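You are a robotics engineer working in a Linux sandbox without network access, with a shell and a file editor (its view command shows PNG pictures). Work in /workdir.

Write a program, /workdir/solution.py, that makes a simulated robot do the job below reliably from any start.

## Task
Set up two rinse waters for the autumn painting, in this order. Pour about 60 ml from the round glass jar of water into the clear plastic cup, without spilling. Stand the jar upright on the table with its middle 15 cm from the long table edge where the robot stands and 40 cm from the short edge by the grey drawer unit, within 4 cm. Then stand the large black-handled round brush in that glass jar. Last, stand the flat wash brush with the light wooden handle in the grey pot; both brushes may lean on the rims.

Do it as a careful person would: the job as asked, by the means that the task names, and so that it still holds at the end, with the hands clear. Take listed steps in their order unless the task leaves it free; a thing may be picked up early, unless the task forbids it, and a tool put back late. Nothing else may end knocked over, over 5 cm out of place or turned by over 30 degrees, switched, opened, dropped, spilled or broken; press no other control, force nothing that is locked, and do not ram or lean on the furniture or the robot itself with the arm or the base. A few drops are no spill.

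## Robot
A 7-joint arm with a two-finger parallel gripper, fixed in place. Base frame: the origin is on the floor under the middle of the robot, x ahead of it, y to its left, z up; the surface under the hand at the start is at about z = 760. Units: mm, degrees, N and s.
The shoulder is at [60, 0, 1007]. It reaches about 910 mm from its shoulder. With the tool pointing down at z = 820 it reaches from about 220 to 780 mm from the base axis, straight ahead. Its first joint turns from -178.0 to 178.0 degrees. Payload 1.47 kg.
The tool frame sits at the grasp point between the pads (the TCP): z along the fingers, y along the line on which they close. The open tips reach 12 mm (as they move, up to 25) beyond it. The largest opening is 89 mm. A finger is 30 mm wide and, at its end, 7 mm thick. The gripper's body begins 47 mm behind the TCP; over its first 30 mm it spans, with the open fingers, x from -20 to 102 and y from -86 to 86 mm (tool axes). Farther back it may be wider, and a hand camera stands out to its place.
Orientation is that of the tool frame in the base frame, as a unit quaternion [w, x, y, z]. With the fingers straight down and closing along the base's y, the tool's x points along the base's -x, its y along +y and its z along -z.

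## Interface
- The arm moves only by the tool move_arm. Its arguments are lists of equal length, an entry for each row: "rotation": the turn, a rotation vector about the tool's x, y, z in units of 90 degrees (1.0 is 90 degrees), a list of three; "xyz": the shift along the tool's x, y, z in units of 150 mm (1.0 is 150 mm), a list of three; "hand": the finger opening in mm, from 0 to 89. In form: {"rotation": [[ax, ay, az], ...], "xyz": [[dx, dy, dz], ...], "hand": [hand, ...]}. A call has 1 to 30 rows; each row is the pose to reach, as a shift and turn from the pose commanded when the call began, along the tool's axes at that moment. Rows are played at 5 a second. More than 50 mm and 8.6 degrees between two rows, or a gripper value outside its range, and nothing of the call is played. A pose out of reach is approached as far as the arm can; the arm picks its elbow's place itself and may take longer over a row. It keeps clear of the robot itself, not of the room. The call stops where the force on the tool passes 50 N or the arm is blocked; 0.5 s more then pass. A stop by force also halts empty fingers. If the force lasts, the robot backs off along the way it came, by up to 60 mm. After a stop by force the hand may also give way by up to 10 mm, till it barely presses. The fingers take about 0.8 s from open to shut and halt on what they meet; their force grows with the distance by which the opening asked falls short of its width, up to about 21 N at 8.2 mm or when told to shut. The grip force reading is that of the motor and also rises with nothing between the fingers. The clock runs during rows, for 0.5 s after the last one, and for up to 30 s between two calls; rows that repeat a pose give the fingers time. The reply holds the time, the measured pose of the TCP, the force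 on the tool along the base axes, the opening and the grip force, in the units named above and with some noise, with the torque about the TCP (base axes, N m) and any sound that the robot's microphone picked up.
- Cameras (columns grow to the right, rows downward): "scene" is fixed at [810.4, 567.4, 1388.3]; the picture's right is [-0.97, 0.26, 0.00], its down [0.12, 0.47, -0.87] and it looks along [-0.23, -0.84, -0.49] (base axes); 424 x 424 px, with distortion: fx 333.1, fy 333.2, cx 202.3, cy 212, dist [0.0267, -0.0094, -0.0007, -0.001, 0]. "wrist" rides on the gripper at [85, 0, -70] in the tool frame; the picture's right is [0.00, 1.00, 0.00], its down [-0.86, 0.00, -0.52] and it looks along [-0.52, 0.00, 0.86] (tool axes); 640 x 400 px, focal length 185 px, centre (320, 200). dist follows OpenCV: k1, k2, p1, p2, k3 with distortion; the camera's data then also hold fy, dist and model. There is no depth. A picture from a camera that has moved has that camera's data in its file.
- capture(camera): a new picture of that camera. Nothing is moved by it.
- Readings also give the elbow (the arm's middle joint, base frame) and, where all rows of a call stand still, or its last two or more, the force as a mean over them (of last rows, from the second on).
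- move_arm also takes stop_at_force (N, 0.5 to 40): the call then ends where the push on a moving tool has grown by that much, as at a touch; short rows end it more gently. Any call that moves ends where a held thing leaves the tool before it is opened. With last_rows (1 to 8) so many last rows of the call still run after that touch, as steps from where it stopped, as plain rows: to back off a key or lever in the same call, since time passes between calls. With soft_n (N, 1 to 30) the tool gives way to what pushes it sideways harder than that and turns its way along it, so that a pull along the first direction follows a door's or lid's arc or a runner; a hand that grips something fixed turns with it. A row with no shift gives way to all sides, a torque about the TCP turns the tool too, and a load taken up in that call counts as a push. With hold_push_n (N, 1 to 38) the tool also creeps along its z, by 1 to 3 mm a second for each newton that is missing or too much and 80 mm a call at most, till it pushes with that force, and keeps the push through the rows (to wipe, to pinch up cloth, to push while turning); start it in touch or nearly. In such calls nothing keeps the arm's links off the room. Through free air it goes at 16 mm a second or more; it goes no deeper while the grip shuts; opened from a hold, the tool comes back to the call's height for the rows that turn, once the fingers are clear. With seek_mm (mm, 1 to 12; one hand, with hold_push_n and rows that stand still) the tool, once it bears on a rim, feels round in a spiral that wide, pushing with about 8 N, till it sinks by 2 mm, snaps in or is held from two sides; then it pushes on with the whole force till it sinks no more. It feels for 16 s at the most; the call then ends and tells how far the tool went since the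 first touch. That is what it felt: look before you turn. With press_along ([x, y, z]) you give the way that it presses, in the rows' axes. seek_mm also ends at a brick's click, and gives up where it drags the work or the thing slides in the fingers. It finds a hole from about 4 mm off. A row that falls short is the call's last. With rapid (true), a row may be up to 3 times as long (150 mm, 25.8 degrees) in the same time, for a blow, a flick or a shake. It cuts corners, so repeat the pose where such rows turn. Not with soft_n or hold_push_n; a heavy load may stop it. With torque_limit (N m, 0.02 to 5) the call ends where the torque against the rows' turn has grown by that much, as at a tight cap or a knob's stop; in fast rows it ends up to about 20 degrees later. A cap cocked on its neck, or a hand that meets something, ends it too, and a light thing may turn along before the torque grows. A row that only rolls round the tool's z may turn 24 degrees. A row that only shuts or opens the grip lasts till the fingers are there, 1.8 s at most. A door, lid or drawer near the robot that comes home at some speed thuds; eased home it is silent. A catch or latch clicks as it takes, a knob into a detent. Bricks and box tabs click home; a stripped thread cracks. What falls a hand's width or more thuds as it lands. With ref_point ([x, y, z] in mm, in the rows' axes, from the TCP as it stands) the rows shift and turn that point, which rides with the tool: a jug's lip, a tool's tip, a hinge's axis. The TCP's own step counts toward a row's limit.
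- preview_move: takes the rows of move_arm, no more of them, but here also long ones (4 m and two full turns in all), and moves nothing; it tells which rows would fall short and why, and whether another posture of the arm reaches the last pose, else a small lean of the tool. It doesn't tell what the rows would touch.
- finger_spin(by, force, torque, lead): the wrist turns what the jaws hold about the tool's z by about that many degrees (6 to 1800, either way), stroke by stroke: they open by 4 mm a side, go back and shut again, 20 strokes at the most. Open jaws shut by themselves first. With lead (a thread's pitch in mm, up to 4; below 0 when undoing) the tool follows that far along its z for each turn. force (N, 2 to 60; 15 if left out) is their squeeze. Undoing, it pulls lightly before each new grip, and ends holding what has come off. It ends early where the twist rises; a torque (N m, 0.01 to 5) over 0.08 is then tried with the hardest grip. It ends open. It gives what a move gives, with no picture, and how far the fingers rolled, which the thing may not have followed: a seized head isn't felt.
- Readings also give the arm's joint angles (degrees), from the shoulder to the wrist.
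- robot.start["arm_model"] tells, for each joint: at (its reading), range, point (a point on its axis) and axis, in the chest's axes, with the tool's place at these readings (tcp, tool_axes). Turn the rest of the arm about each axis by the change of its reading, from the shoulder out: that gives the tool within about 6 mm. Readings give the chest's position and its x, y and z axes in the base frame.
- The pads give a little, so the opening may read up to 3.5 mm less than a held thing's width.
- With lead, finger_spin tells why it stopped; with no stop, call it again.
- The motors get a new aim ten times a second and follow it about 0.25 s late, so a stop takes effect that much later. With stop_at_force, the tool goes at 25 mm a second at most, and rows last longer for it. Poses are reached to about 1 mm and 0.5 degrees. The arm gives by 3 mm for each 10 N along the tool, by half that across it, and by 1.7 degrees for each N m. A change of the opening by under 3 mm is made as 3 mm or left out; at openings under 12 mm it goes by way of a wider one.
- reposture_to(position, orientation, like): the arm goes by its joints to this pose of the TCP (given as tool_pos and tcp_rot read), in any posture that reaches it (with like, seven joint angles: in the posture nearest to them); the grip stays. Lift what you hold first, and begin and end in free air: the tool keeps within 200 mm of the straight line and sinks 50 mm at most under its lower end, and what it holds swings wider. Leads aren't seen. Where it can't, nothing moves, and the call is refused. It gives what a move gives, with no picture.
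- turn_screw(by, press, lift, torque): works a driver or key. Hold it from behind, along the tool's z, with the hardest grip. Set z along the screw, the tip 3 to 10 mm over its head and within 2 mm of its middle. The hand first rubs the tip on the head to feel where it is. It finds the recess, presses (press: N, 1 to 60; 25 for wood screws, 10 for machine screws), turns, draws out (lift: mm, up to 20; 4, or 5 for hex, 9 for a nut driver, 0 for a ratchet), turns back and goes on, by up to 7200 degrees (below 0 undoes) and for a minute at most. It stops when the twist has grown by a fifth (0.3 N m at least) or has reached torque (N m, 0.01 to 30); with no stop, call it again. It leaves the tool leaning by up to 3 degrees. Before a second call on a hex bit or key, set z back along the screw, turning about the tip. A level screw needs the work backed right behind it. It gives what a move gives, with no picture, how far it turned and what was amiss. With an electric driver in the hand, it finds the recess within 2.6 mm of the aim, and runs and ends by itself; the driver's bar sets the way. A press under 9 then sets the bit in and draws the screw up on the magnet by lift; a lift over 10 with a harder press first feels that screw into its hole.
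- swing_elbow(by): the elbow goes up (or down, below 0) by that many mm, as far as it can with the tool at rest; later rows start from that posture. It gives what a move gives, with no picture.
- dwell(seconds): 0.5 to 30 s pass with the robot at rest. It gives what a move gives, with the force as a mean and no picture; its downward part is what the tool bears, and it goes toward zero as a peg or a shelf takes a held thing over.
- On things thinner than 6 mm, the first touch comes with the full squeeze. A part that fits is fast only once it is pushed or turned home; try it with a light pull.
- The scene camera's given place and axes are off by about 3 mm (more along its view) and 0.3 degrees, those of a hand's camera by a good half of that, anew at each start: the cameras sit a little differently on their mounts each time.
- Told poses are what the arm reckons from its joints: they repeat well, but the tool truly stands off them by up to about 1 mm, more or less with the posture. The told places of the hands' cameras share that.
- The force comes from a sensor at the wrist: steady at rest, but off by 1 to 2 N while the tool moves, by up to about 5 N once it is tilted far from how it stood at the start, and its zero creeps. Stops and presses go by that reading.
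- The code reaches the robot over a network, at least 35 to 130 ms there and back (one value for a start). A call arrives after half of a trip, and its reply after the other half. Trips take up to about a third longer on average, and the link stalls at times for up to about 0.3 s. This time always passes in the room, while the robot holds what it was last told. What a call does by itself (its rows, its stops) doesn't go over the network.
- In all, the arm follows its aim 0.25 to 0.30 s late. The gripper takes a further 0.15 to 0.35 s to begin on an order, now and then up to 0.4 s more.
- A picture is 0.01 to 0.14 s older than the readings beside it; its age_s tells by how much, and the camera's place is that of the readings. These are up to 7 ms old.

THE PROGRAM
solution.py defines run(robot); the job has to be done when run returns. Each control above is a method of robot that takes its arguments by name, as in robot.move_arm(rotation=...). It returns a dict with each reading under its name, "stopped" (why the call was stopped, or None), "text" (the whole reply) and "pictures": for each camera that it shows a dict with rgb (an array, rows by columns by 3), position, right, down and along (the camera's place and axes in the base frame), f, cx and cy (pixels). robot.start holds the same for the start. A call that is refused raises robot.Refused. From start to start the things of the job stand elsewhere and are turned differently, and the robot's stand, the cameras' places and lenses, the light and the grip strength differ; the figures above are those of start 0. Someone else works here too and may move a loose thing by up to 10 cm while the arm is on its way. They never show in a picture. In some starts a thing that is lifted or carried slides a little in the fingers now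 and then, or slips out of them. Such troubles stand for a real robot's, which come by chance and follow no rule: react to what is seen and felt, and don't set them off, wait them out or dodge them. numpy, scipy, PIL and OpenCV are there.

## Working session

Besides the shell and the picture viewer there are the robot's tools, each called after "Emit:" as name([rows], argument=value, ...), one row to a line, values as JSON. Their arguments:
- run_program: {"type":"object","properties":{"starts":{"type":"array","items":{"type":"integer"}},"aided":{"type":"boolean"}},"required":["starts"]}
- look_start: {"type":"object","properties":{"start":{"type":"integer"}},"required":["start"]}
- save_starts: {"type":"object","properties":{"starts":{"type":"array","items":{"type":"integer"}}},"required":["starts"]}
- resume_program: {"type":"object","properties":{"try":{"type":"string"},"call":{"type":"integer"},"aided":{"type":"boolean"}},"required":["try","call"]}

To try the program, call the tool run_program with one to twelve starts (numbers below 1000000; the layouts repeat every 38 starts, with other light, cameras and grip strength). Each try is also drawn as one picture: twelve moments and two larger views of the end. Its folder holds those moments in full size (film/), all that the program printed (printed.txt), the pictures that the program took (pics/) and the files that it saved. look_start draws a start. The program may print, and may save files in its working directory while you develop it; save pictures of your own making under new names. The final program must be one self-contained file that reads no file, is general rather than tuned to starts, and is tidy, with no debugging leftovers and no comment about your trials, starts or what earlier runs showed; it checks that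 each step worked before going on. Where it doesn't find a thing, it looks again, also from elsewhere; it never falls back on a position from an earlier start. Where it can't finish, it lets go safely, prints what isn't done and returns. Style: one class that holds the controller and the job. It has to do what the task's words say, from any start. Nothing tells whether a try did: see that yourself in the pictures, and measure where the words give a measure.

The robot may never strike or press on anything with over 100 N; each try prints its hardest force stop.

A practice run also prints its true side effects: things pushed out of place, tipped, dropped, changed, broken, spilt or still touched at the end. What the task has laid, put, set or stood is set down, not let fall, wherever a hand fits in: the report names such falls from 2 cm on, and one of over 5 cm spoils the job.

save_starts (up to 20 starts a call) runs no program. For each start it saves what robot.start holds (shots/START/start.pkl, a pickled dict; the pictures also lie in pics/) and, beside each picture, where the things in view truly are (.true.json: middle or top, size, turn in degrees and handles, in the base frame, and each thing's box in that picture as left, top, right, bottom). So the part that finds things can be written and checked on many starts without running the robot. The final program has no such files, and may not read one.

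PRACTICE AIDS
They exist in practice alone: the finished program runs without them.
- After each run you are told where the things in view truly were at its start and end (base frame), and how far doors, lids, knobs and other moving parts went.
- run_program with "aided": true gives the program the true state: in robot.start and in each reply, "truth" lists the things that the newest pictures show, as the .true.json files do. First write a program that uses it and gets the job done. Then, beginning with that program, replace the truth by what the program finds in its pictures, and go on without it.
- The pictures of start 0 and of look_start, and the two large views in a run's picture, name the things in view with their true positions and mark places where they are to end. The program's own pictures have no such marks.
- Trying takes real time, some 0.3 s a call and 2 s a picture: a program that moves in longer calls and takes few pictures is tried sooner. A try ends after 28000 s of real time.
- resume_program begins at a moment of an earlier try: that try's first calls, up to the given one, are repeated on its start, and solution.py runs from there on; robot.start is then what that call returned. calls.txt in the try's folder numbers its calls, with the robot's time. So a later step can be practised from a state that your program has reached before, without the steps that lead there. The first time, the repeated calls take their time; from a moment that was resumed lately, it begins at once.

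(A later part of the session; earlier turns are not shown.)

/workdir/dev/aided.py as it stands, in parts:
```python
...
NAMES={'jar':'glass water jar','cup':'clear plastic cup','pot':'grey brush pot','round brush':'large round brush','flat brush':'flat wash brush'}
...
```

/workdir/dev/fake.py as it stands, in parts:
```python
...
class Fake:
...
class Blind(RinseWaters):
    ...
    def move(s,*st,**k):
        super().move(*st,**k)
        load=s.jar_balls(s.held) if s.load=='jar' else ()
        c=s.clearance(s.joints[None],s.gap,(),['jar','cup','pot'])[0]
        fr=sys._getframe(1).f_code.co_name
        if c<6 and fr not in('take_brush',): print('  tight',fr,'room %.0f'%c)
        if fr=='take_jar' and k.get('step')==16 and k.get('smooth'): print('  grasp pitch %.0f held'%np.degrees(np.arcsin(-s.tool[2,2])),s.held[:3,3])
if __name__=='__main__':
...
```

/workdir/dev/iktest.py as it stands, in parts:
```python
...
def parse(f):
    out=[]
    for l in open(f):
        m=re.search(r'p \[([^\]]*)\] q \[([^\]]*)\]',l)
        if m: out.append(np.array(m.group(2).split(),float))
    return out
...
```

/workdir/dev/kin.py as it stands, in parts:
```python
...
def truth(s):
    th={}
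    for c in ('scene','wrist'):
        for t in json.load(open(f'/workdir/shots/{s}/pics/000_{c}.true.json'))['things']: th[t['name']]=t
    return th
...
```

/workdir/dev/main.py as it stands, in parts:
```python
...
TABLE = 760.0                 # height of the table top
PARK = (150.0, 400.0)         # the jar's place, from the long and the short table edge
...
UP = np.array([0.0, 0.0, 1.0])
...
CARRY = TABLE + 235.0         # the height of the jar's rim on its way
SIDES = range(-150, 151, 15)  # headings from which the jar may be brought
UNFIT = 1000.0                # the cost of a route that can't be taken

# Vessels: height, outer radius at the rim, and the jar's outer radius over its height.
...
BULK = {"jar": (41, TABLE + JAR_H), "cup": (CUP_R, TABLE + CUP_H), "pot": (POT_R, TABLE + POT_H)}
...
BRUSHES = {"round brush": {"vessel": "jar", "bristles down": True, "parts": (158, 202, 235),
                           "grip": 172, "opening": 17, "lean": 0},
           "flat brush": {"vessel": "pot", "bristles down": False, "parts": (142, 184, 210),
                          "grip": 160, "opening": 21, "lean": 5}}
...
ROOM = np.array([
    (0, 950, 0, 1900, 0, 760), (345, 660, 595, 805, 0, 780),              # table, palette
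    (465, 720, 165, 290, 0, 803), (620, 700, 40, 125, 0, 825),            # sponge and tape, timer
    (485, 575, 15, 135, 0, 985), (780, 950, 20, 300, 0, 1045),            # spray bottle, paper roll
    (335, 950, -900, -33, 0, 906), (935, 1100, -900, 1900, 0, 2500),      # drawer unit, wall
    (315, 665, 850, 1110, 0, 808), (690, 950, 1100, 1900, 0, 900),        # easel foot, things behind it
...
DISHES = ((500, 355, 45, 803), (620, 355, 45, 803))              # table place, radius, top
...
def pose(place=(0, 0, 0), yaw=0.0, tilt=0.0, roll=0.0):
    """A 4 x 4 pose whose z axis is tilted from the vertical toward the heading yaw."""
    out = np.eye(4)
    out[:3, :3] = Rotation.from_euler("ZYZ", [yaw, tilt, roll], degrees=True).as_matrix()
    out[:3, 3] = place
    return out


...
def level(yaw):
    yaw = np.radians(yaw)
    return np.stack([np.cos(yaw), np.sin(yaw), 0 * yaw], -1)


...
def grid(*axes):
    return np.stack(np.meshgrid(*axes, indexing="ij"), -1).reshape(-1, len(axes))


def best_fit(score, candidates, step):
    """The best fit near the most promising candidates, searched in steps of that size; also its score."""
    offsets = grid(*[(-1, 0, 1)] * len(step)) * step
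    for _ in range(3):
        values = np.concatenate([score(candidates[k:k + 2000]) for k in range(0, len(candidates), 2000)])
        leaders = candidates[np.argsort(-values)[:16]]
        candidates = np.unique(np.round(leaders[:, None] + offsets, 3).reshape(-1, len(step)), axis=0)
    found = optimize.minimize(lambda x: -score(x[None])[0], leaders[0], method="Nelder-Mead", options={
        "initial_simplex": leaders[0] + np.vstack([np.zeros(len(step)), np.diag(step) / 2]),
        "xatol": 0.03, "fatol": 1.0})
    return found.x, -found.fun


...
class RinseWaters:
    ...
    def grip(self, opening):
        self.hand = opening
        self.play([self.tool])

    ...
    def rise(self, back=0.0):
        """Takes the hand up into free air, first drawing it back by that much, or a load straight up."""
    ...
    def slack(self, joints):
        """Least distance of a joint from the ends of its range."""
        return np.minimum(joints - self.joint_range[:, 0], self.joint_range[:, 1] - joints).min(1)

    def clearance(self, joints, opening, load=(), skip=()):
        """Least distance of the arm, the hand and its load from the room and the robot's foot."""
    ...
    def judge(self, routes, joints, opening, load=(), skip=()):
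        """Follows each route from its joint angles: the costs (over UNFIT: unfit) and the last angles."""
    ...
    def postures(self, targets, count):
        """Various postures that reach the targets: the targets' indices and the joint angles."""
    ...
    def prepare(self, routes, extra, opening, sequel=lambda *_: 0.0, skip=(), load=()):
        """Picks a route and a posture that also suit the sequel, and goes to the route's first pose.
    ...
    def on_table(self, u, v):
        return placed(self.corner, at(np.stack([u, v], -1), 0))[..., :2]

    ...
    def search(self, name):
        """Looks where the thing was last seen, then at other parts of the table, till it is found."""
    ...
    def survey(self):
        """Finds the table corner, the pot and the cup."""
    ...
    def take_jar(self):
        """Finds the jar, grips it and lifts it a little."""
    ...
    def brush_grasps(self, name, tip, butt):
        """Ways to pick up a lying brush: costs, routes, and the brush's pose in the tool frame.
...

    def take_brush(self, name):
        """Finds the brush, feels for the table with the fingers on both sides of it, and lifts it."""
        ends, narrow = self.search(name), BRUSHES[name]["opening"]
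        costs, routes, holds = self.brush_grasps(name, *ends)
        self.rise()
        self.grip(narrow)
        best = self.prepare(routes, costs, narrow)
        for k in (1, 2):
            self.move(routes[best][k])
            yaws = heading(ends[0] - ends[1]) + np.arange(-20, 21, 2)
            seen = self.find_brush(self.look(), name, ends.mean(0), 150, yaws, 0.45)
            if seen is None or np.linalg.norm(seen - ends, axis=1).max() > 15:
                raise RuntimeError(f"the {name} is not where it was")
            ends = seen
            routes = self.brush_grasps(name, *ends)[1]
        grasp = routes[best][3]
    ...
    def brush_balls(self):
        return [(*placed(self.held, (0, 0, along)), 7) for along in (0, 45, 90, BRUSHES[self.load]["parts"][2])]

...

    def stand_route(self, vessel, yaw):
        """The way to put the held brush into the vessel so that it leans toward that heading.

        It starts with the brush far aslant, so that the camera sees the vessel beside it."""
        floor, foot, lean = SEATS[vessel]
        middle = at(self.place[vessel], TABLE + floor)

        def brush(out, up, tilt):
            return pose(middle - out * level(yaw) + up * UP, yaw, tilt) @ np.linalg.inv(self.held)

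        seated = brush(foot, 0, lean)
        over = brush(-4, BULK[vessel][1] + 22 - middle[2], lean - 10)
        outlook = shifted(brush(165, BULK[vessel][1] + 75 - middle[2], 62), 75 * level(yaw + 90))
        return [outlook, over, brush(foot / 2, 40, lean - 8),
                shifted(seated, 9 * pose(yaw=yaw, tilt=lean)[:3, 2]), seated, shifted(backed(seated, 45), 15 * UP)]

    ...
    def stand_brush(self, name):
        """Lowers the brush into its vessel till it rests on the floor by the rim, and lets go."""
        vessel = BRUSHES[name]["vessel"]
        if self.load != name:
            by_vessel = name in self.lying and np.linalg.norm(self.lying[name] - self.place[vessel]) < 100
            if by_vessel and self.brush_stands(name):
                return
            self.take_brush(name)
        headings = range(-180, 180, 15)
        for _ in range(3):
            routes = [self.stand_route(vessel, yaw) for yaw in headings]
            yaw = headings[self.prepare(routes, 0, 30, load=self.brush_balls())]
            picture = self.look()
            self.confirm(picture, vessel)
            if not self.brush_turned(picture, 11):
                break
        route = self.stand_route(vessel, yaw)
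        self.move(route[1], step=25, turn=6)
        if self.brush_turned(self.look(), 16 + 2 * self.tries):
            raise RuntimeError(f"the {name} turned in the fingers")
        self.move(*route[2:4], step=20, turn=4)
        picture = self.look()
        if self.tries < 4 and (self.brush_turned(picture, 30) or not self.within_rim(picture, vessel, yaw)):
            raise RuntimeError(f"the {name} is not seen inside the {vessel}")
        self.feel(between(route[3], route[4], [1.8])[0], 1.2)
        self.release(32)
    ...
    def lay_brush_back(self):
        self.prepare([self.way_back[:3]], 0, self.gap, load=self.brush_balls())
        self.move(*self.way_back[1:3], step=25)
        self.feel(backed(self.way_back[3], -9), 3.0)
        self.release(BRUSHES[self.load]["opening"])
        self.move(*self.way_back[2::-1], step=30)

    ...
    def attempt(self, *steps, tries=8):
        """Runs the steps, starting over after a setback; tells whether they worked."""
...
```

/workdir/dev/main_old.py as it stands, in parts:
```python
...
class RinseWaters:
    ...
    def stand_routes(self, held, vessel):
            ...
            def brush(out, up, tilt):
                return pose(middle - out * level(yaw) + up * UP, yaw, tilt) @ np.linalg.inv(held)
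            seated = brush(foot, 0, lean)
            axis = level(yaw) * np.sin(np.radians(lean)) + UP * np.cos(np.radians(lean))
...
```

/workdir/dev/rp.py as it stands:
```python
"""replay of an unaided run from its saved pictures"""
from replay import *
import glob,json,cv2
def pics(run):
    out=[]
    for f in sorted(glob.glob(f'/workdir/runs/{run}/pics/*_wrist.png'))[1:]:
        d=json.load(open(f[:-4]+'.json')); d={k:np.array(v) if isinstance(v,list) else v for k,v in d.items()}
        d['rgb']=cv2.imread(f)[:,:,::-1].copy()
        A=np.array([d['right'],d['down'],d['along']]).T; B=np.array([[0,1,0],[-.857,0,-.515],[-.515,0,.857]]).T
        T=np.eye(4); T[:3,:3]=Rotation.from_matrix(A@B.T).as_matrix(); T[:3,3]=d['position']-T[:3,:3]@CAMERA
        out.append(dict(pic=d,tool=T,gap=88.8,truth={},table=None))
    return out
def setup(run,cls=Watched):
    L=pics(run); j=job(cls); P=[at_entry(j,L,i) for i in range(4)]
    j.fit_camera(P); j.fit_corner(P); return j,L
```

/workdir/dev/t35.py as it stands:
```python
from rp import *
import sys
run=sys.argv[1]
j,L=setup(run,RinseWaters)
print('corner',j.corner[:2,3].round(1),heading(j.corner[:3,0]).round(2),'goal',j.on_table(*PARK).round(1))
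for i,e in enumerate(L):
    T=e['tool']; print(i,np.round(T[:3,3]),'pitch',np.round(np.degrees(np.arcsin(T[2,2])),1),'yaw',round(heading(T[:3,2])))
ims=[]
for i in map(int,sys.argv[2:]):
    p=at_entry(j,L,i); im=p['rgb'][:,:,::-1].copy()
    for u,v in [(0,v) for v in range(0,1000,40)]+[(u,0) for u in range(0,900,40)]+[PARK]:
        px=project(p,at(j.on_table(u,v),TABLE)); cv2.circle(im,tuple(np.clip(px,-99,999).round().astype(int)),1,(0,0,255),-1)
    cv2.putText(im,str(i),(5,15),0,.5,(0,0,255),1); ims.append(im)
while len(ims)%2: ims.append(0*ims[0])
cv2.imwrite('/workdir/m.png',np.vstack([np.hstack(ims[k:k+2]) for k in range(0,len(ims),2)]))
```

```bash
cd /workdir/dev; cat > t40.py <<'EOF'
from fake import *
np.set_printoptions(precision=1,suppress=True,linewidth=200)
def jit(tr):
    print(tr[NAMES['flat brush']]['centre'],tr[NAMES['flat brush']]['yaw'])
    tr[NAMES['flat brush']]['centre']=[611,-612,766]; tr[NAMES['flat brush']]['yaw']=86
f=Fake(0,jit); j=f.job=Blind(f); j.survey(); j.place['jar']=j.on_table(*PARK)
ends=j.search('flat brush'); print(ends)
costs,routes,holds=j.brush_grasps('flat brush',*ends); routes=np.array(routes)
opts=[(p,l,c) for p in (0,1) for l,c in grid(np.add((0,6,14,25),5),(0,-7,7,-14,14,-22,22))]
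for k,o in enumerate(opts):
    i,q=j.postures(routes[k:k+1,3],30)
    i0,q0=j.postures(routes[k:k+1,0],30)
    s=''
    if len(q): s+=' room %.0f slack %.0f'%(j.clearance(q,21).max(),j.slack(q).max())
    if len(q0): s+=' cost %.0f'%j.judge(routes[[k]*len(q0)],q0,21)[0].min()
    print(o,routes[k,3,:3,3],len(q),len(q0),s)
EOF
OMP_NUM_THREADS=1 python3 t40.py
```

```text
[580.0, -650.0, 766.0] 86.0
[[ 618.3 -507.3]
 [ 603.7 -716.7]]
(0, np.int64(5), np.int64(0)) [ 615.  -555.3  786.7] 0 24  cost 1070
(0, np.int64(5), np.int64(-7)) [ 612.3 -555.   787.9] 0 20  cost 1039
(0, np.int64(5), np.int64(7)) [ 617.7 -555.4  787.9] 0 0 
(0, np.int64(5), np.int64(-14)) [ 609.3 -554.7  788.8] 21 18  room 19 slack 41 cost 19
(0, np.int64(5), np.int64(14)) [ 620.7 -555.5  788.8] 0 0 
(0, np.int64(5), np.int64(-22)) [ 605.6 -554.3  789.3] 24 22  room 17 slack 54 cost 18
(0, np.int64(5), np.int64(22)) [ 624.4 -555.6  789.3] 0 0 
(0, np.int64(11), np.int64(0)) [ 615.1 -552.9  787.9] 0 26  cost 1050
(0, np.int64(11), np.int64(-7)) [ 612.3 -552.4  789.1] 0 23  cost 1022
(0, np.int64(11), np.int64(7)) [ 618.  -552.8  789.1] 0 22  cost 1073
(0, np.int64(11), np.int64(-14)) [ 609.2 -551.9  789.9] 22 20  room 19 slack 52 cost 17
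(0, np.int64(11), np.int64(14)) [ 621.1 -552.8  789.9] 0 0 
(0, np.int64(11), np.int64(-22)) [ 605.4 -551.4  790.3] 25 25  room 17 slack 58 cost 18
(0, np.int64(11), np.int64(22)) [ 625.  -552.7  790.3] 0 0 
(0, np.int64(19), np.int64(0)) [ 615.4 -549.2  789. ] 0 21  cost 1030
(0, np.int64(19), np.int64(-7)) [ 612.5 -548.6  790.2] 18 20  room 18 slack 51 cost 18
(0, np.int64(19), np.int64(7)) [ 618.4 -549.   790.2] 0 16  cost 1061
(0, np.int64(19), np.int64(-14)) [ 609.3 -547.9  790.9] 24 22  room 19 slack 58 cost 17
(0, np.int64(19), np.int64(14)) [ 621.6 -548.8  790.9] 0 21  cost 1080
(0, np.int64(19), np.int64(-22)) [ 605.3 -547.1  791.2] 22 20  room 17 slack 62 cost 18
(0, np.int64(19), np.int64(22)) [ 625.6 -548.5  791.2] 0 0 
(0, np.int64(30), np.int64(0)) [ 615.8 -543.5  789.7] 23 21  room 11 slack 51 cost 25
(0, np.int64(30), np.int64(-7)) [ 612.8 -542.6  790.7] 18 20  room 17 slack 57 cost 18
(0, np.int64(30), np.int64(7)) [ 618.9 -543.   790.7] 0 20  cost 1042
(0, np.int64(30), np.int64(-14)) [ 609.6 -541.7  791.3] 14 21  room 18 slack 61 cost 17
(0, np.int64(30), np.int64(14)) [ 622.2 -542.6  791.3] 0 22  cost 1066
(0, np.int64(30), np.int64(-22)) [ 605.7 -540.6  791.5] 21 30  room 16 slack 63 cost 19
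(0, np.int64(30), np.int64(22)) [ 626.2 -542.   791.5] 0 21  cost 1134
(1, np.int64(5), np.int64(0)) [ 607.  -668.7  786.7] 0 0 
(1, np.int64(5), np.int64(-7)) [ 609.7 -669.   787.9] 0 0 
(1, np.int64(5), np.int64(7)) [ 604.3 -668.6  787.9] 0 0 
(1, np.int64(5), np.int64(-14)) [ 612.7 -669.3  788.8] 0 0 
(1, np.int64(5), np.int64(14)) [ 601.3 -668.5  788.8] 0 0 
(1, np.int64(5), np.int64(-22)) [ 616.4 -669.7  789.3] 0 0 
(1, np.int64(5), np.int64(22)) [ 597.6 -668.4  789.3] 0 0 
(1, np.int64(11), np.int64(0)) [ 606.9 -671.1  787.9] 0 0 
(1, np.int64(11), np.int64(-7)) [ 609.7 -671.6  789.1] 0 0 
(1, np.int64(11), np.int64(7)) [ 604.  -671.2  789.1] 0 0 
(1, np.int64(11), np.int64(-14)) [ 612.8 -672.1  789.9] 0 0 
(1, np.int64(11), np.int64(14)) [ 600.9 -671.2  789.9] 0 0 
(1, np.int64(11), np.int64(-22)) [ 616.6 -672.6  790.3] 0 0 
(1, np.int64(11), np.int64(22)) [ 597.  -671.3  790.3] 0 0 
(1, np.int64(19), np.int64(0)) [ 606.6 -674.8  789. ] 0 0 
(1, np.int64(19), np.int64(-7)) [ 609.5 -675.4  790.2] 0 0 
(1, np.int64(19), np.int64(7)) [ 603.6 -675.   790.2] 0 0 
(1, np.int64(19), np.int64(-14)) [ 612.7 -676.1  790.9] 0 0 
(1, np.int64(19), np.int64(14)) [ 600.4 -675.2  790.9] 0 0 
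(1, np.int64(19), np.int64(-22)) [ 616.7 -676.9  791.2] 0 0 
(1, np.int64(19), np.int64(22)) [ 596.4 -675.5  791.2] 0 0 
(1, np.int64(30), np.int64(0)) [ 606.2 -680.5  789.7] 0 0 
(1, np.int64(30), np.int64(-7)) [ 609.2 -681.4  790.7] 0 0 
(1, np.int64(30), np.int64(7)) [ 603.1 -681.   790.7] 0 0 
(1, np.int64(30), np.int64(-14)) [ 612.4 -682.3  791.3] 0 0 
(1, np.int64(30), np.int64(14)) [ 599.8 -681.4  791.3] 0 0 
(1, np.int64(30), np.int64(-22)) [ 616.3 -683.4  791.5] 0 0 
(1, np.int64(30), np.int64(22)) [ 595.8 -682.   791.5] 0 0 
```

```bash
cd /workdir; tail -50 runs/038_start622136/calls.txt | tr '\n' ';'; ls runs/038_start622136/pics/*wrist.png | tail -16; cd dev; cat replay.py | head -60
```

```text
77 150.9 s move_arm;78 152.2 s move_arm;79 153.2 s move_arm;80 154.5 s move_arm;81 157.4 s move_arm;82 161.3 s move_arm;83 161.4 s capture;84 164.4 s move_arm;85 164.5 s capture;86 168.2 s move_arm;87 168.3 s capture;88 170.8 s move_arm;89 170.8 s capture;90 173.4 s move_arm;91 174.6 s move_arm;92 176.0 s move_arm;93 177.3 s move_arm;94 178.7 s move_arm;95 181.8 s move_arm;96 181.9 s capture;97 185.8 s move_arm;98 185.8 s capture;99 188.9 s move_arm;100 193.1 s move_arm;101 195.5 s move_arm;102 195.5 s capture;103 197.7 s move_arm;104 197.7 s capture;105 199.8 s move_arm;106 202.5 s move_arm;107 204.1 s move_arm;108 208.9 s move_arm;109 208.9 s capture;110 212.9 s move_arm;111 217.5 s reposture_to;112 219.1 s move_arm;113 219.1 s capture;114 222.0 s move_arm;115 222.1 s capture;116 224.7 s move_arm;117 226.6 s move_arm;118 227.8 s move_arm;119 228.8 s move_arm;120 230.2 s move_arm;121 233.5 s move_arm;122 239.1 s move_arm;123 242.2 s move_arm;124 245.4 s move_arm;125 246.6 s move_arm;126 249.9 s move_arm;runs/038_start622136/pics/073_wrist.png
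runs/038_start622136/pics/080_wrist.png
runs/038_start622136/pics/084_wrist.png
runs/038_start622136/pics/090_wrist.png
runs/038_start622136/pics/092_wrist.png
runs/038_start622136/pics/102_wrist.png
runs/038_start622136/pics/104_wrist.png
runs/038_start622136/pics/106_wrist.png
runs/038_start622136/pics/109_wrist.png
runs/038_start622136/pics/117_wrist.png
runs/038_start622136/pics/119_wrist.png
runs/038_start622136/pics/124_wrist.png
runs/038_start622136/pics/126_wrist.png
runs/038_start622136/pics/132_wrist.png
runs/038_start622136/pics/137_wrist.png
runs/038_start622136/pics/139_wrist.png
from aided import *
import lg,kin
class Stub:
    Refused=KeyError
    def __init__(s): s.start=kin.load(0); s.truth={}; s.log=[]
    def capture(s,camera): return {'pictures':{'wrist':s.e['pic']}}
def job(cls=Watched): return cls(Stub())
def at_entry(j,L,i,state=True):
    e=L[i]; j.robot.e=e; j.robot.truth=e.get('all') or {**{NAMES[k]:v for k,v in e['truth'].items()},'painting table front':e['table']}; j.robot.log=[0]*(i+1); j.tool=e['tool']; j.gap=e['gap']
    if state and 'state' in e:
        for k,v in e['state'].items(): setattr(j,k,v if k!='place' else dict(v))
    return j.look()
```

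```bash
cd /workdir/dev; cat > t41.py <<'EOF'
from fake import *
np.set_printoptions(precision=1,suppress=True,linewidth=200)
def jit(tr):
    tr[NAMES['flat brush']]['centre']=[611,-612,766]; tr[NAMES['flat brush']]['yaw']=86
f=Fake(0,jit); j=f.job=Blind(f); j.survey(); j.place['jar']=j.on_table(*PARK); print(j.place)
w=level(-150)*np.sin(np.radians(29))+UP*np.cos(np.radians(29))
j.stems['jar']=(TABLE+5)*UP-27*level(-150)+np.linspace(.55,1,5)[:,None]*235*w
ends=j.search('flat brush'); print(ends)
costs,routes,holds=j.brush_grasps('flat brush',*ends); routes=np.array(routes)
opts=[(p,l,c) for p in (0,1) for l,c in grid(np.add((0,6,14,25),5),(0,-7,7,-14,14,-22,22))]
j.load='flat brush'
for k,o in enumerate(opts[:28]):
    j.held=holds[k]
    H=range(-180,180,15)
    R=np.array([j.stand_route('pot',y) for y in H])
    i,q=j.postures(R[:,0],12)
    c=j.judge(R[i],q,30)[0]; c2=j.judge(R[i,:2],q,30,j.brush_balls())[0]
    print(tuple(map(int,o)),'cost %.0f'%costs[k],sorted({H[a] for a in i[c<1000]}),sorted({H[a] for a in i[(c+c2)<1000]}),'%.0f'%(c+c2).min())
EOF
OMP_NUM_THREADS=1 python3 t41.py; python3 t35.py 038_start622136 | tail -8
```

```text
{'pot': array([ 328., -712.]), 'cup': array([ 377., -277.]), 'jar': array([ 340., -410.])}
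[[ 618.3 -507.3]
 [ 603.7 -716.7]]
(0, 5, 0) cost 6 [-75, -60, -45, -30, -15] [-75, -60, -45, -30, -15] 38
(0, 5, -7) cost 22 [-75, -60, -45, -30, -15, 0] [-75, -60, -45, -30, -15, 0] 37
(0, 5, 7) cost 22 [-90, -75, -60, -45, -30] [-90, -75, -60, -45, -30] 38
(0, 5, -14) cost 53 [-75, -60, -45, -30, -15, 0, 15] [-75, -60, -45, -30, -15, 0, 15] 36
(0, 5, 14) cost 53 [-105, -90, -75, -60, -45, -30] [-105, -90, -75, -60, -45, -30] 38
(0, 5, -22) cost 109 [-60, -45, -30, -15, 0, 15, 30] [-60, -45, -30, -15, 0, 15, 30] 34
(0, 5, 22) cost 109 [-120, -105, -90, -75, -60, -45] [-120, -105, -90, -75, -60, -45] 37
(0, 11, 0) cost 14 [-60, -45, -30, -15] [-60, -45, -30, -15] 34
(0, 11, -7) cost 29 [-45, -30, -15, 0] [-45, -30, -15, 0] 33
(0, 11, 7) cost 29 [-75, -60, -45, -30] [-75, -60, -45, -30] 34
(0, 11, -14) cost 61 [-60, -45, -30, -15, 0, 15] [-60, -45, -30, -15, 0, 15] 32
(0, 11, 14) cost 61 [-75, -60, -45] [-75, -60, -45] 37
(0, 11, -22) cost 117 [-60, -45, -30, -15, 0, 15] [-60, -45, -30, -15, 0, 15] 32
(0, 11, 22) cost 117 [-105, -75] [-105, -75] 36
28 [ 295. -436.  945.] pitch -44.5 yaw -150
29 [ 246. -410. 1106.] pitch -72.3 yaw 0
30 [ 303. -639. 1060.] pitch -49.0 yaw 0
31 [ 557. -545.  913.] pitch -70.1 yaw -75
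32 [ 580. -576.  818.] pitch -70.1 yaw -75
33 [ 395. -615. 1064.] pitch -48.8 yaw 0
34 [ 597. -494.  908.] pitch -60.2 yaw -95
35 [ 616. -528.  816.] pitch -60.3 yaw -94Traceback (most recent call last):
  File "/workdir/dev/t41.py", line 17, in <module>
    c=j.judge(R[i],q,30)[0]; c2=j.judge(R[i,:2],q,30,j.brush_balls())[0]
      ~~~~~~~^^^^^^^^^^^
  File "/workdir/dev/main.py", line 524, in judge
    size = np.linalg.norm((b - a)[:, :3] * [250, 250, 250, 1], axis=(1, 2)).max()
    return umr_maximum(a, axis, None, out, keepdims, initial, where)
ValueError: zero-size array to reduction operation maximum which has no identity
Traceback (most recent call last):
  File "/workdir/dev/t35.py", line 15, in <module>
    cv2.imwrite('/workdir/m.png',np.vstack([np.hstack(ims[k:k+2]) for k in range(0,len(ims),2)]))
                                 ~~~~~~~~~^^^^^^^^^^^^^^^^^^^^^^^^^^^^^^^^^^^^^^^^^^^^^^^^^^^^^^
ValueError: need at least one array to concatenate
```

```bash
cd /workdir/dev; cp main.py main_038.py; python3 - <<'EOF'
s=open('main.py').read()
def rep(a,b,n=1):
    global s
    assert s.count(a)==n,(a,s.count(a))
    s=s.replace(a,b)
rep('''SIDES = range(-150, 151, 15)  # headings from which the jar may be brought
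''','''SIDES = range(-150, 151, 15)  # headings from which the jar may be brought
LEANS = range(-180, 180, 15)  # headings toward which a brush may lean
''')
rep('''    def take_brush(self, name):
        """Finds the brush, feels for the table with the fingers on both sides of it, and lifts it."""
        ends, narrow = self.search(name), BRUSHES[name]["opening"]
        costs, routes, holds = self.brush_grasps(name, *ends)
        self.rise()
        self.grip(narrow)
        best = self.prepare(routes, costs, narrow)
''','''    def can_stand(self, vessel, holds):
        """Tells for each hold of a brush whether some route then takes it into the vessel."""
        holds, number = np.unique(holds, axis=0, return_inverse=True)
        routes = np.array([self.stand_route(hold, vessel, yaw) for hold in holds for yaw in LEANS])
        index, joints = self.postures(routes[:, 0], 2)
        if len(index):
            index = index[self.judge(routes[index], joints, 30)[0] < UNFIT]
        return np.isin(number, index // len(LEANS))

    def take_brush(self, name):
        """Finds the brush, feels for the table with the fingers on both sides of it, and lifts it."""
        ends, narrow = self.search(name), BRUSHES[name]["opening"]
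        costs, routes, holds = self.brush_grasps(name, *ends)
        costs += np.where(self.can_stand(BRUSHES[name]["vessel"], holds), 0, UNFIT / 2)
        self.rise()
        self.grip(narrow)
        best = self.prepare(routes, costs, narrow)
''')
rep('''    def stand_route(self, vessel, yaw):
        """The way to put the held brush into''','''    def stand_route(self, held, vessel, yaw):
        """The way to put a brush so held into''')
rep('''            return pose(middle - out * level(yaw) + up * UP, yaw, tilt) @ np.linalg.inv(self.held)
''','''            return pose(middle - out * level(yaw) + up * UP, yaw, tilt) @ np.linalg.inv(held)
''')
rep('''        headings = range(-180, 180, 15)
        for _ in range(3):
            routes = [self.stand_route(vessel, yaw) for yaw in headings]
            yaw = headings[self.prepare''','''        for _ in range(3):
            routes = [self.stand_route(self.held, vessel, yaw) for yaw in LEANS]
            yaw = LEANS[self.prepare''')
rep('''        route = self.stand_route(vessel, yaw)
''','''        route = self.stand_route(self.held, vessel, yaw)
''')
open('main.py','w').write(s)
EOF
cat > t41.py <<'EOF'
from fake import *
np.set_printoptions(precision=1,suppress=True,linewidth=200)
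def jit(tr):
    tr[NAMES['flat brush']]['centre']=[611,-612,766]; tr[NAMES['flat brush']]['yaw']=86
f=Fake(0,jit); j=f.job=Blind(f); j.survey(); j.place['jar']=j.on_table(*PARK); print(j.place)
for name in BRUSHES:
    ends=j.search(name)
    costs,routes,holds=j.brush_grasps(name,*ends)
    t=time.time(); print(j.can_stand(BRUSHES[name]['vessel'],holds).reshape(8,7)*1,time.time()-t)
EOF
OMP_NUM_THREADS=1 python3 t41.py
```

```text
{'pot': array([ 328., -712.]), 'cup': array([ 377., -277.]), 'jar': array([ 340., -410.])}
[[1 1 1 1 1 1 1]
 [1 1 1 1 1 1 1]
 [1 1 1 1 1 1 1]
 [1 1 1 1 1 1 1]
 [1 1 1 1 1 1 1]
 [1 1 1 1 1 1 1]
 [1 1 1 1 1 1 1]
 [1 1 1 1 1 1 1]] 1.4174621105194092
[[1 1 1 1 1 1 1]
 [1 1 1 1 1 1 1]
 [0 1 0 1 0 1 0]
 [0 0 0 1 0 1 0]
 [1 1 1 1 1 1 1]
 [1 1 1 1 1 1 1]
 [0 1 0 1 0 1 0]
 [0 0 0 1 0 1 0]] 0.9772078990936279
```

```bash
cd /workdir/dev; python3 - <<'EOF'
s=open('main.py').read()
def rep(a,b,n=1):
    global s
    assert s.count(a)==n,(a,s.count(a))
    s=s.replace(a,b)
rep('''    def can_stand(self, vessel, holds):
        """Tells for each hold of a brush whether some route then takes it into the vessel."""
        holds, number = np.unique(holds, axis=0, return_inverse=True)
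        routes = np.array([self.stand_route(hold, vessel, yaw) for hold in holds for yaw in LEANS])
        index, joints = self.postures(routes[:, 0], 2)
        if len(index):
            index = index[self.judge(routes[index], joints, 30)[0] < UNFIT]
        return np.isin(number, index // len(LEANS))
''','''    def ways_to_stand(self, holds, vessel):
        """For each hold of a brush, the number of headings at which it can be stood in the vessel."""
        holds, number = np.unique(holds, axis=0, return_inverse=True)
        routes = np.array([self.stand_route(hold, vessel, yaw) for hold in holds for yaw in LEANS])
        index, joints = self.postures(routes[:, 0], 4)
        if len(index):
            index = index[self.judge(routes[index], joints, 30)[0] < UNFIT]
        return np.bincount(np.unique(index) // len(LEANS), minlength=len(holds))[number]
''')
rep('''        costs += np.where(self.can_stand(BRUSHES[name]["vessel"], holds), 0, UNFIT / 2)
''','''        costs += np.interp(self.ways_to_stand(holds, BRUSHES[name]["vessel"]), (0, 1, 3), (UNFIT, 100, 0))
''')
rep('''        vessel = BRUSHES[name]["vessel"]
        if self.load != name:
''','''        vessel = BRUSHES[name]["vessel"]
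        if self.load == name and not self.ways_to_stand([self.held], vessel)[0]:
            self.lay_brush_back()
        if self.load != name:
''')
open('main.py','w').write(s)
EOF
sed -i "s/j.can_stand(BRUSHES\[name\]\['vessel'\],holds)/j.ways_to_stand(holds,BRUSHES[name]['vessel'])/" t41.py
OMP_NUM_THREADS=1 python3 t41.py; grep -n "def lay_brush_back" -A8 main.py
```

```text
{'pot': array([ 328., -712.]), 'cup': array([ 377., -277.]), 'jar': array([ 340., -410.])}
[[17 17 18 14 16 14 16]
 [16 18 18 17 18 15 17]
 [18 18 16 18 18 16 17]
 [21 20 20 20 19 15 20]
 [17 17 18 14 16 14 16]
 [16 18 18 17 18 15 17]
 [18 18 16 18 18 16 17]
 [21 20 20 20 19 15 20]] 3.5175857543945312
[[5 6 5 5 4 7 5]
 [4 5 3 6 3 5 3]
 [0 3 0 4 0 4 0]
 [0 0 0 2 0 3 0]
 [5 6 5 5 4 7 5]
 [4 5 3 6 3 5 3]
 [0 3 0 4 0 4 0]
 [0 0 0 2 0 3 0]] 1.124873399734497
1300:    def lay_brush_back(self):
1301-        self.prepare([self.way_back[:3]], 0, self.gap, load=self.brush_balls())
1302-        self.move(*self.way_back[1:3], step=25)
1303-        self.feel(backed(self.way_back[3], -9), 3.0)
1304-        self.release(BRUSHES[self.load]["opening"])
1305-        self.move(*self.way_back[2::-1], step=30)
1306-
1307-    # ---------------------------------------------------------------- the job
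1308-
```

```bash
cd /workdir/dev; cat > t42.py <<'EOF'
from fake import *
import io,contextlib
np.set_printoptions(precision=0,suppress=True,linewidth=200)
def free(j,pts,r,others):
    u,v=((pts-j.corner[:2,3])@j.corner[:2,:2]).T
    if (u<r+5).any() or (v<r+5).any(): return False
    for u0,u1,v0,v1,z0,_ in ROOM[1:]:
        if z0==0 and (np.hypot(u-np.clip(u,u0,u1),v-np.clip(v,v0,v1))<r).any(): return False
    for a,b,rr,_ in DISHES:
        if (np.hypot(u-a,v-b)<r+rr+5).any(): return False
    for p,rr in others:
        if (np.linalg.norm(pts-p,axis=1)<r+rr+15).any(): return False
    return True
seed=int(sys.argv[1])
for k in map(int,sys.argv[2:]):
  for what in ('round brush','flat brush','pot'):
    rng=np.random.default_rng([seed,k,len(what)])
    f=Fake(k); j=f.job=Blind(f); j.near=0
    with contextlib.redirect_stdout(io.StringIO()): j.survey()
    j.place['jar']=j.on_table(*PARK)
    t=f.tr[NAMES[what]]; c0=np.array(t['centre'][:2])
    for _ in range(500):
        c=c0+rng.uniform(60,100)*level(rng.uniform(0,360))[:2]
        oth=[(j.place[n],BULK[n][0]) for n in BULK if n!=what]
        if what=='pot':
            b=f.tr[NAMES['flat brush']]; oth+=[(np.array(b['centre'][:2])+s*level(b['yaw'])[:2],6) for s in range(-100,101,20)]
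            ok=free(j,c[None],50,oth)
        else: ok=free(j,c+np.linspace(-115,115,12)[:,None]*level(t['yaw'])[:2],12,oth)
        if ok: break
    else: continue
    name='flat brush' if what=='pot' else what
    if name=='flat brush':
        y=rng.uniform(0,360); w=level(y)*np.sin(np.radians(29))+UP*np.cos(np.radians(29))
        j.stems['jar']=(TABLE+5)*UP-27*level(y)+np.linspace(.55,1,5)[:,None]*235*w
    out=io.StringIO(); t0=time.time()
    j.brush_stands=lambda name: j.load is None and name in j.lying
    with contextlib.redirect_stdout(out):
        if what=='pot':
            def first():
                if not j.tries: j.take_brush(name); t['centre']=[*c,820]
            ok=j.attempt(first,lambda: j.stand_brush(name))
        else:
            t['centre']=[*c,766]; ok=j.attempt(lambda: j.stand_brush(name))
    L=[l.strip() for l in out.getvalue().splitlines() if 'stand flat' not in l and 'stand round' not in l and 'not where' not in l]
    print(k,what,c0,c,'OK' if ok else 'FAIL','%.0fs'%(time.time()-t0),'; '.join(L)[:200],f.bad[:1],flush=True)
EOF
export OMP_NUM_THREADS=1; (python3 t42.py 1 $(seq 0 2 37) > /tmp/ja.txt 2>&1 &) ; timeout 560 python3 t42.py 1 $(seq 1 2 37) > /tmp/jb.txt 2>&1; cat /tmp/ja.txt /tmp/jb.txt | wc -l; cat /tmp/ja.txt /tmp/jb.txt | grep -v "s  \[\]"
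```

```text
112
0 pot [ 328. -712.] [ 277. -749.] OK 5s brush flat brush  lean 19 cant -7 []
2 pot [ 306. -446.] [ 304. -512.] OK 6s brush flat brush  lean 11 cant -0 []
12 pot [ 241. -529.] [ 247. -462.] OK 9s brush flat brush  lean 11 cant -0 []
16 pot [ 253. -310.] [ 342. -344.] OK 9s brush flat brush  lean 5 cant 7 []
18 pot [ 278. -299.] [ 270. -239.] OK 7s brush flat brush  lean 5 cant 7; tight stand_brush room -3 []
22 flat brush [ 581. -538.] [ 636. -472.] OK 4s brush flat brush REVERSED lean 5 cant -7 []
22 pot [ 342. -580.] [ 312. -507.] OK 5s brush flat brush REVERSED lean 5 cant -0 []
1 flat brush [ 448. -417.] [ 488. -505.] OK 6s brush flat brush  lean 5 cant 7 []
7 flat brush [ 631. -363.] [ 692. -309.] OK 7s brush flat brush REVERSED lean 5 cant -22 []
7 pot [ 458. -196.] [ 448. -271.] OK 9s brush flat brush REVERSED lean 5 cant -0 []
9 pot [ 325. -689.] [ 386. -721.] OK 13s brush flat brush  lean 19 cant -7; Setback: the arm fell short of its aim; brush flat brush  lean 11 cant -14 []
11 pot [ 271. -529.] [ 341. -543.] OK 8s brush flat brush REVERSED lean 5 cant -0 []
13 flat brush [ 447. -696.] [ 481. -609.] OK 5s brush flat brush REVERSED lean 5 cant 0 []
13 pot [ 242. -613.] [ 288. -567.] OK 6s brush flat brush REVERSED lean 11 cant 7 [('move', 'limit')]
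15 flat brush [ 580. -600.] [ 632. -568.] OK 5s brush flat brush  lean 5 cant -14 []
15 pot [ 325. -563.] [ 246. -562.] OK 5s brush flat brush  lean 11 cant -0 [('move', 'limit')]
17 flat brush [ 442. -309.] [ 467. -226.] OK 5s brush flat brush  lean 5 cant -7 []
25 flat brush [ 443. -403.] [ 440. -323.] OK 4s brush flat brush  lean 5 cant 14 []
29 pot [ 368. -581.] [ 411. -496.] OK 5s brush flat brush  lean 11 cant -0 []
33 flat brush [ 580. -500.] [ 635. -467.] OK 4s brush flat brush  lean 5 cant -22 []
37 flat brush [ 580. -600.] [ 636. -568.] OK 6s brush flat brush  lean 5 cant -22 []
37 pot [ 340. -512.] [ 329. -580.] OK 6s brush flat brush  lean 11 cant -0 []
```

```bash
cd /workdir; (cd dev; export OMP_NUM_THREADS=1; (python3 t42.py 2 $(seq 0 1 37) > /tmp/jc.txt 2>&1; python3 t42.py 3 $(seq 0 1 37) >> /tmp/jc.txt 2>&1) &) ; for r in 016_start0 020_start7756 022_start168939 023_start426438 024_start681865 029_start974908 030_start23561 032_start522288; do echo "== $r $(ls runs/$r | tr '\n' ' ')"; grep -B3 -A2 "jar left the fingers" runs/$r/printed.txt | cut -c1-220; done
```

```text
== 016_start0 calls.pkl calls.txt film film.png log.pkl pics printed.txt solution.py 
cam [ 1.8  0.4 -1.6] 0.71; corner [ 2.9 -0.6] 0.2 0.91 0.74; pot #3 1.3 0.66; cup #3 0.4 0.48; [n7 t13]; jar #4 0.4 0.51;   !! call 24 ['play', 'follow', 'move', 'take_jar'] stopped in row 4: the held thing left the tool
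Setback: the jar left the fingers
jar #9 0.3 0.56; 
in jar 156.5 pitch 20 g85.5; carry 33 dq 3; SLID #14 g81.5 0.53; track True 13.7/1.9 tilt 1.6/1 g81.5 0.55; SLID #15 g80.5 0.48; SLID #16 g80.5 0.48; track False 36.3/12.6 tilt 10.4/3 g80.5 0.51; carry 24 dq 1; SLID #17 
== 020_start7756 calls.txt film film.png pics printed.txt solution.py 
Setback: the jar left the fingers
Done, with about 61 ml in the cup.
== 022_start168939 calls.txt film film.png pics printed.txt solution.py 
Setback: the jar left the fingers
Setback: the flat brush left the fingers
Done, with about 61 ml in the cup.
== 023_start426438 calls.txt film film.png pics printed.txt solution.py 
Setback: the jar left the fingers
Done, with about 61 ml in the cup.
== 024_start681865 calls.txt film film.png pics printed.txt solution.py 
Setback: the jar left the fingers
Setback: the arm stopped: stopped in row 4: the arm was blocked (arm near the robot's body); the commanded pose is now the measured one
Setback: no clear way was found for the jar
== 029_start974908 calls.txt film film.png pics printed.txt solution.py 
Setback: the jar left the fingers
Done, with about 59 ml in the cup.
== 030_start23561 calls.txt film film.png pics printed.txt solution.py 
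Setback: the jar left the fingers
cup None
 tilt 72.6 in_jar 155.5 standing 63.5
== 032_start522288 calls.txt film film.png pics printed.txt solution.py 
Setback: the jar left the fingers
Done, with about 60 ml in the cup.
```

```bash
cd /workdir/dev; cat > t43.py <<'EOF'
from fake import *
import io,contextlib
np.set_printoptions(precision=0,suppress=True,linewidth=200)
src=open('t42.py').read(); exec(src[src.index('def free'):src.index('seed=')])
seed=int(sys.argv[1])
for k in map(int,sys.argv[2:]):
  for what in ('jar','cup'):
    rng=np.random.default_rng([seed,k,ord(what[0])])
    f=Fake(k); j=f.job=Blind(f); j.near=0
    with contextlib.redirect_stdout(io.StringIO()): j.survey()
    t=f.tr[NAMES[what]]; c0=np.array(t['centre'][:2])
    for _ in range(500):
        c=c0+rng.uniform(50,100)*level(rng.uniform(0,360))[:2]
        oth=[(np.array(f.tr[NAMES[n]]['centre'][:2]),BULK[n][0]) for n in BULK if n!=what]+[(j.on_table(*PARK),45)]
        for n in BRUSHES:
            b=f.tr[NAMES[n]]; oth+=[(np.array(b['centre'][:2])+s*level(b['yaw'])[:2],6) for s in range(-100,101,20)]
        if free(j,c[None],48,oth): break
    else: continue
    out=io.StringIO(); t0=time.time()
    with contextlib.redirect_stdout(out):
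        if what=='cup':
            def first():
                if not j.tries: j.take_jar(); t['centre']=[*c,808]
            ok=j.attempt(first,j.fill_cup)
        else:
            t['centre']=[*c,808]; ok=j.attempt(j.fill_cup)
        ok=ok and j.attempt(j.park_jar)
    L=[l.strip() for l in out.getvalue().splitlines() if 'grasp pitch' not in l and 'not where' not in l and not ('carry' in l and float(l.split()[3])<100)]
    print(k,what,c0,c,'r %.0f'%np.linalg.norm(c-(60,0)),'OK' if ok else 'FAIL','%.0fs'%(time.time()-t0),'; '.join(L)[:200],f.bad[:1],flush=True)
EOF
export OMP_NUM_THREADS=1; (python3 t43.py 1 $(seq 0 1 37) > /tmp/jd.txt 2>&1 &) ; sleep 570; wc -l /tmp/jc.txt /tmp/jd.txt; grep -E "FAIL|Setback|Error|room|limit" /tmp/jc.txt; cat /tmp/jd.txt
```

```text
  99 /tmp/jc.txt
  12 /tmp/jd.txt
 111 total
2 pot [ 306. -446.] [ 333. -505.] OK 6s brush flat brush  lean 11 cant -0 [('move', 'limit')]
7 pot [ 458. -196.] [ 450. -267.] OK 8s brush flat brush REVERSED lean 5 cant -0 [('move', 'limit')]
9 pot [ 325. -689.] [ 396. -655.] OK 5s brush flat brush  lean 19 cant -7; Setback: the arm fell short of its aim []
12 pot [ 241. -529.] [ 304. -560.] OK 5s brush flat brush  lean 11 cant -0 [('move', 'limit')]
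13 pot [ 242. -613.] [ 259. -547.] OK 5s brush flat brush REVERSED lean 11 cant 7 [('move', 'limit')]
15 pot [ 325. -563.] [ 350. -474.] OK 5s brush flat brush  lean 11 cant -0 [('move', 'limit')]
28 pot [ 267. -281.] [ 249. -192.] OK 6s tight stand_brush room -11 [('move', 'room -7')]
0 jar [943.  16.] [996. -25.] r 936 FAIL 3s Setback: the jar is out of reach; Setback: the jar is out of reach; Setback: the jar is out of reach; Setback: the jar is out of reach; Setback: the jar is out of reach; Setback: the jar is out of rea []
0 cup [ 377. -277.] [ 428. -344.] r 504 OK 7s  []
1 jar [ 787. -150.] [ 706. -192.] r 674 OK 45s  []
1 cup [268. -50.] [304. -87.] r 259 OK 51s  []
2 jar [ 764. -199.] [ 744. -249.] r 728 OK 72s  []
2 cup [474.  86.] [451. 152.] r 419 OK 82s  []
3 jar [ 757. -146.] [ 745. -209.] r 716 OK 55s  []
3 cup [297. 130.] [352.  75.] r 301 OK 77s Setback: the arm took another posture than planned []
4 jar [ 742. -187.] [ 818. -181.] r 779 OK 43s  []
4 cup [263. -94.] [ 288. -159.] r 278 OK 43s carry fill_cup cost 284 -90; carry set_jar_down cost inf False; Setback: no clear way was found for the jar []
5 jar [ 903. -209.] [ 920. -269.] r 901 OK 21s  []
5 cup [356. 127.] [302. 197.] r 312 OK 33s  []
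```

```bash
cd /workdir; cat runs/02[0-9]*/printed.txt runs/03*/printed.txt | grep Setback | sed 's/.*Setback: //' | cut -c1-70 | sort | uniq -c | sort -rn; grep -l "jar is not where\|out of reach" runs/0[23]*/printed.txt; grep -l "cup is not where" runs/0[23]*/printed.txt;  grep -l "pot is not where" runs/0[23]*/printed.txt; cd dev; python3 - <<'EOF'
import kin,numpy as np
print(sorted((round(np.linalg.norm(np.array(kin.truth(k)['glass water jar']['centre'][:2])-(60,0))),k) for k in range(38)))
EOF
```

```text
     29 the round brush is not where it was
     14 no clear way was found
     13 the jar slid too far in the fingers
     13 the flat brush left the fingers
     11 the jar left the fingers
      7 the jar was not found
      7 the flat brush is not where it was
      7 no clear way was found for the jar
      6 the round brush left the fingers
      4 the arm took another posture than planned
      2 the jar is not held well
      2 the jar did not come to stand on the table
      2 the arm fell short of its aim
      1 the round brush is not seen inside the jar
      1 the jar is not where it was
      1 the flat brush turned in the fingers
      1 the flat brush is not in the fingers
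      1 the arm stopped: stopped in row 4: the arm was blocked (arm near the r
runs/038_start600433/printed.txt
[(689, 24), (690, 19), (707, 4), (712, 3), (714, 15), (718, 21), (720, 7), (725, 27), (731, 33), (732, 2), (742, 1), (759, 26), (765, 12), (765, 31), (804, 36), (833, 8), (842, 22), (847, 37), (850, 6), (858, 29), (869, 5), (870, 16), (871, 32), (872, 11), (872, 20), (874, 14), (878, 18), (879, 34), (883, 0), (883, 23), (884, 9), (884, 25), (886, 28), (887, 13), (888, 35), (889, 17), (898, 10), (900, 30)]
```

```bash
cd /workdir/dev; pkill -f t43.py; pkill -f t42.py; sleep 1; pkill -f t42.py; sed -e "s/for what in ('round brush','flat brush','pot')/for what in ('round brush','flat brush')/" -e "s/c=c0+rng.uniform(60,100)/t['yaw']=y0+rng.uniform(-15,15); c=c0+rng.uniform(30,100)/" -e "s/c0=np.array(t\['centre'\]\[:2\])/c0=np.array(t['centre'][:2]); y0=t['yaw']/" -e "s/\[:2\],12,oth)/[:2],5,oth)/" -e "s/print(k,what,c0,c,/print(seed,k,what,c0,c,'%.0f'%t['yaw'],(c-j.corner[:2,3]),/" t42.py > t44.py; export OMP_NUM_THREADS=1; (for s in 11 12 13; do python3 t44.py $s $(seq 0 37); done > /tmp/je.txt 2>&1 &); (for s in 14 15 16; do python3 t44.py $s $(seq 0 37); done > /tmp/jf.txt 2>&1 &); sleep 575; wc -l /tmp/je.txt /tmp/jf.txt; cat /tmp/je.txt /tmp/jf.txt | grep -E "FAIL|Setback|Error|room|limit" | cut -c1-200
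```

```text
   96 /tmp/je.txt
   94 /tmp/jf.txt
  190 total
11 1 round brush [517.  75.] [522.  -4.] 95 [332. 656.] OK 5s brush round brush  lean -0 cant 7 [('take_brush', 'room -6')]
12 8 round brush [517. 225.] [518. 192.] 96 [328. 702.] OK 5s brush round brush  lean -0 cant 7 [('take_brush', 'room -6')]
14 20 round brush [517. 125.] [525.  83.] 92 [335. 693.] OK 6s brush round brush  lean 0 cant 7 [('take_brush', 'room -6')]
14 25 round brush [517.  75.] [519.  39.] 95 [329. 699.] OK 5s brush round brush  lean -0 cant 7 [('take_brush', 'room -6')]
15 2 flat brush [ 648. -551.] [ 632. -520.] 89 [392. 190.] OK 6s tight stand_brush room 4 []
```

```bash
cd /workdir/dev; sleep 500; wc -l /tmp/je.txt /tmp/jf.txt; cat /tmp/je.txt /tmp/jf.txt | grep -E "FAIL|Setback|Error|limit" | cut -c1-200; cat /tmp/fa.txt /tmp/fb.txt | awk '/^start/{s=$2} /brush .* lean/{print s,$0}'
```

```text
  184 /tmp/je.txt
  180 /tmp/jf.txt
  364 total
0   brush flat brush  lean 19 cant -7
2   brush flat brush  lean 11 cant -0
12   brush flat brush  lean 11 cant 0
16   brush flat brush  lean 5 cant 7
18   brush flat brush  lean 5 cant 7
22   brush flat brush REVERSED lean 5 cant -0
36   brush flat brush  lean 19 cant -0
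7   brush flat brush REVERSED lean 5 cant -0
9   brush flat brush  lean 19 cant -7
11   brush round brush  lean 6 cant 0
11   brush flat brush REVERSED lean 5 cant -0
13   brush flat brush REVERSED lean 11 cant 7
15   brush flat brush  lean 11 cant -0
29   brush flat brush  lean 11 cant -0
37   brush flat brush  lean 11 cant -0
```

```bash
cd /workdir; pkill -f t44.py; sleep 1; pkill -f t44.py; sleep 1; pkill -f t44.py; cp dev/main.py solution.py; python3 -c "import ast;ast.parse(open('solution.py').read())"; awk 'length>120' solution.py | wc -l; python3 -c "
for s in (622136,860988,882691,904396,769099,782780,796499,810218,823937,837619,851338,865057,878776,892497,906178,919898,933617,947338): print(s,s%38,end='; ')"
```

```text
0
622136 0; 860988 22; 882691 27; 904396 34; 769099 17; 782780 18; 796499 19; 810218 20; 823937 21; 837619 23; 851338 24; 865057 25; 878776 26; 892497 29; 906178 30; 919898 32; 933617 33; 947338 36; 
```

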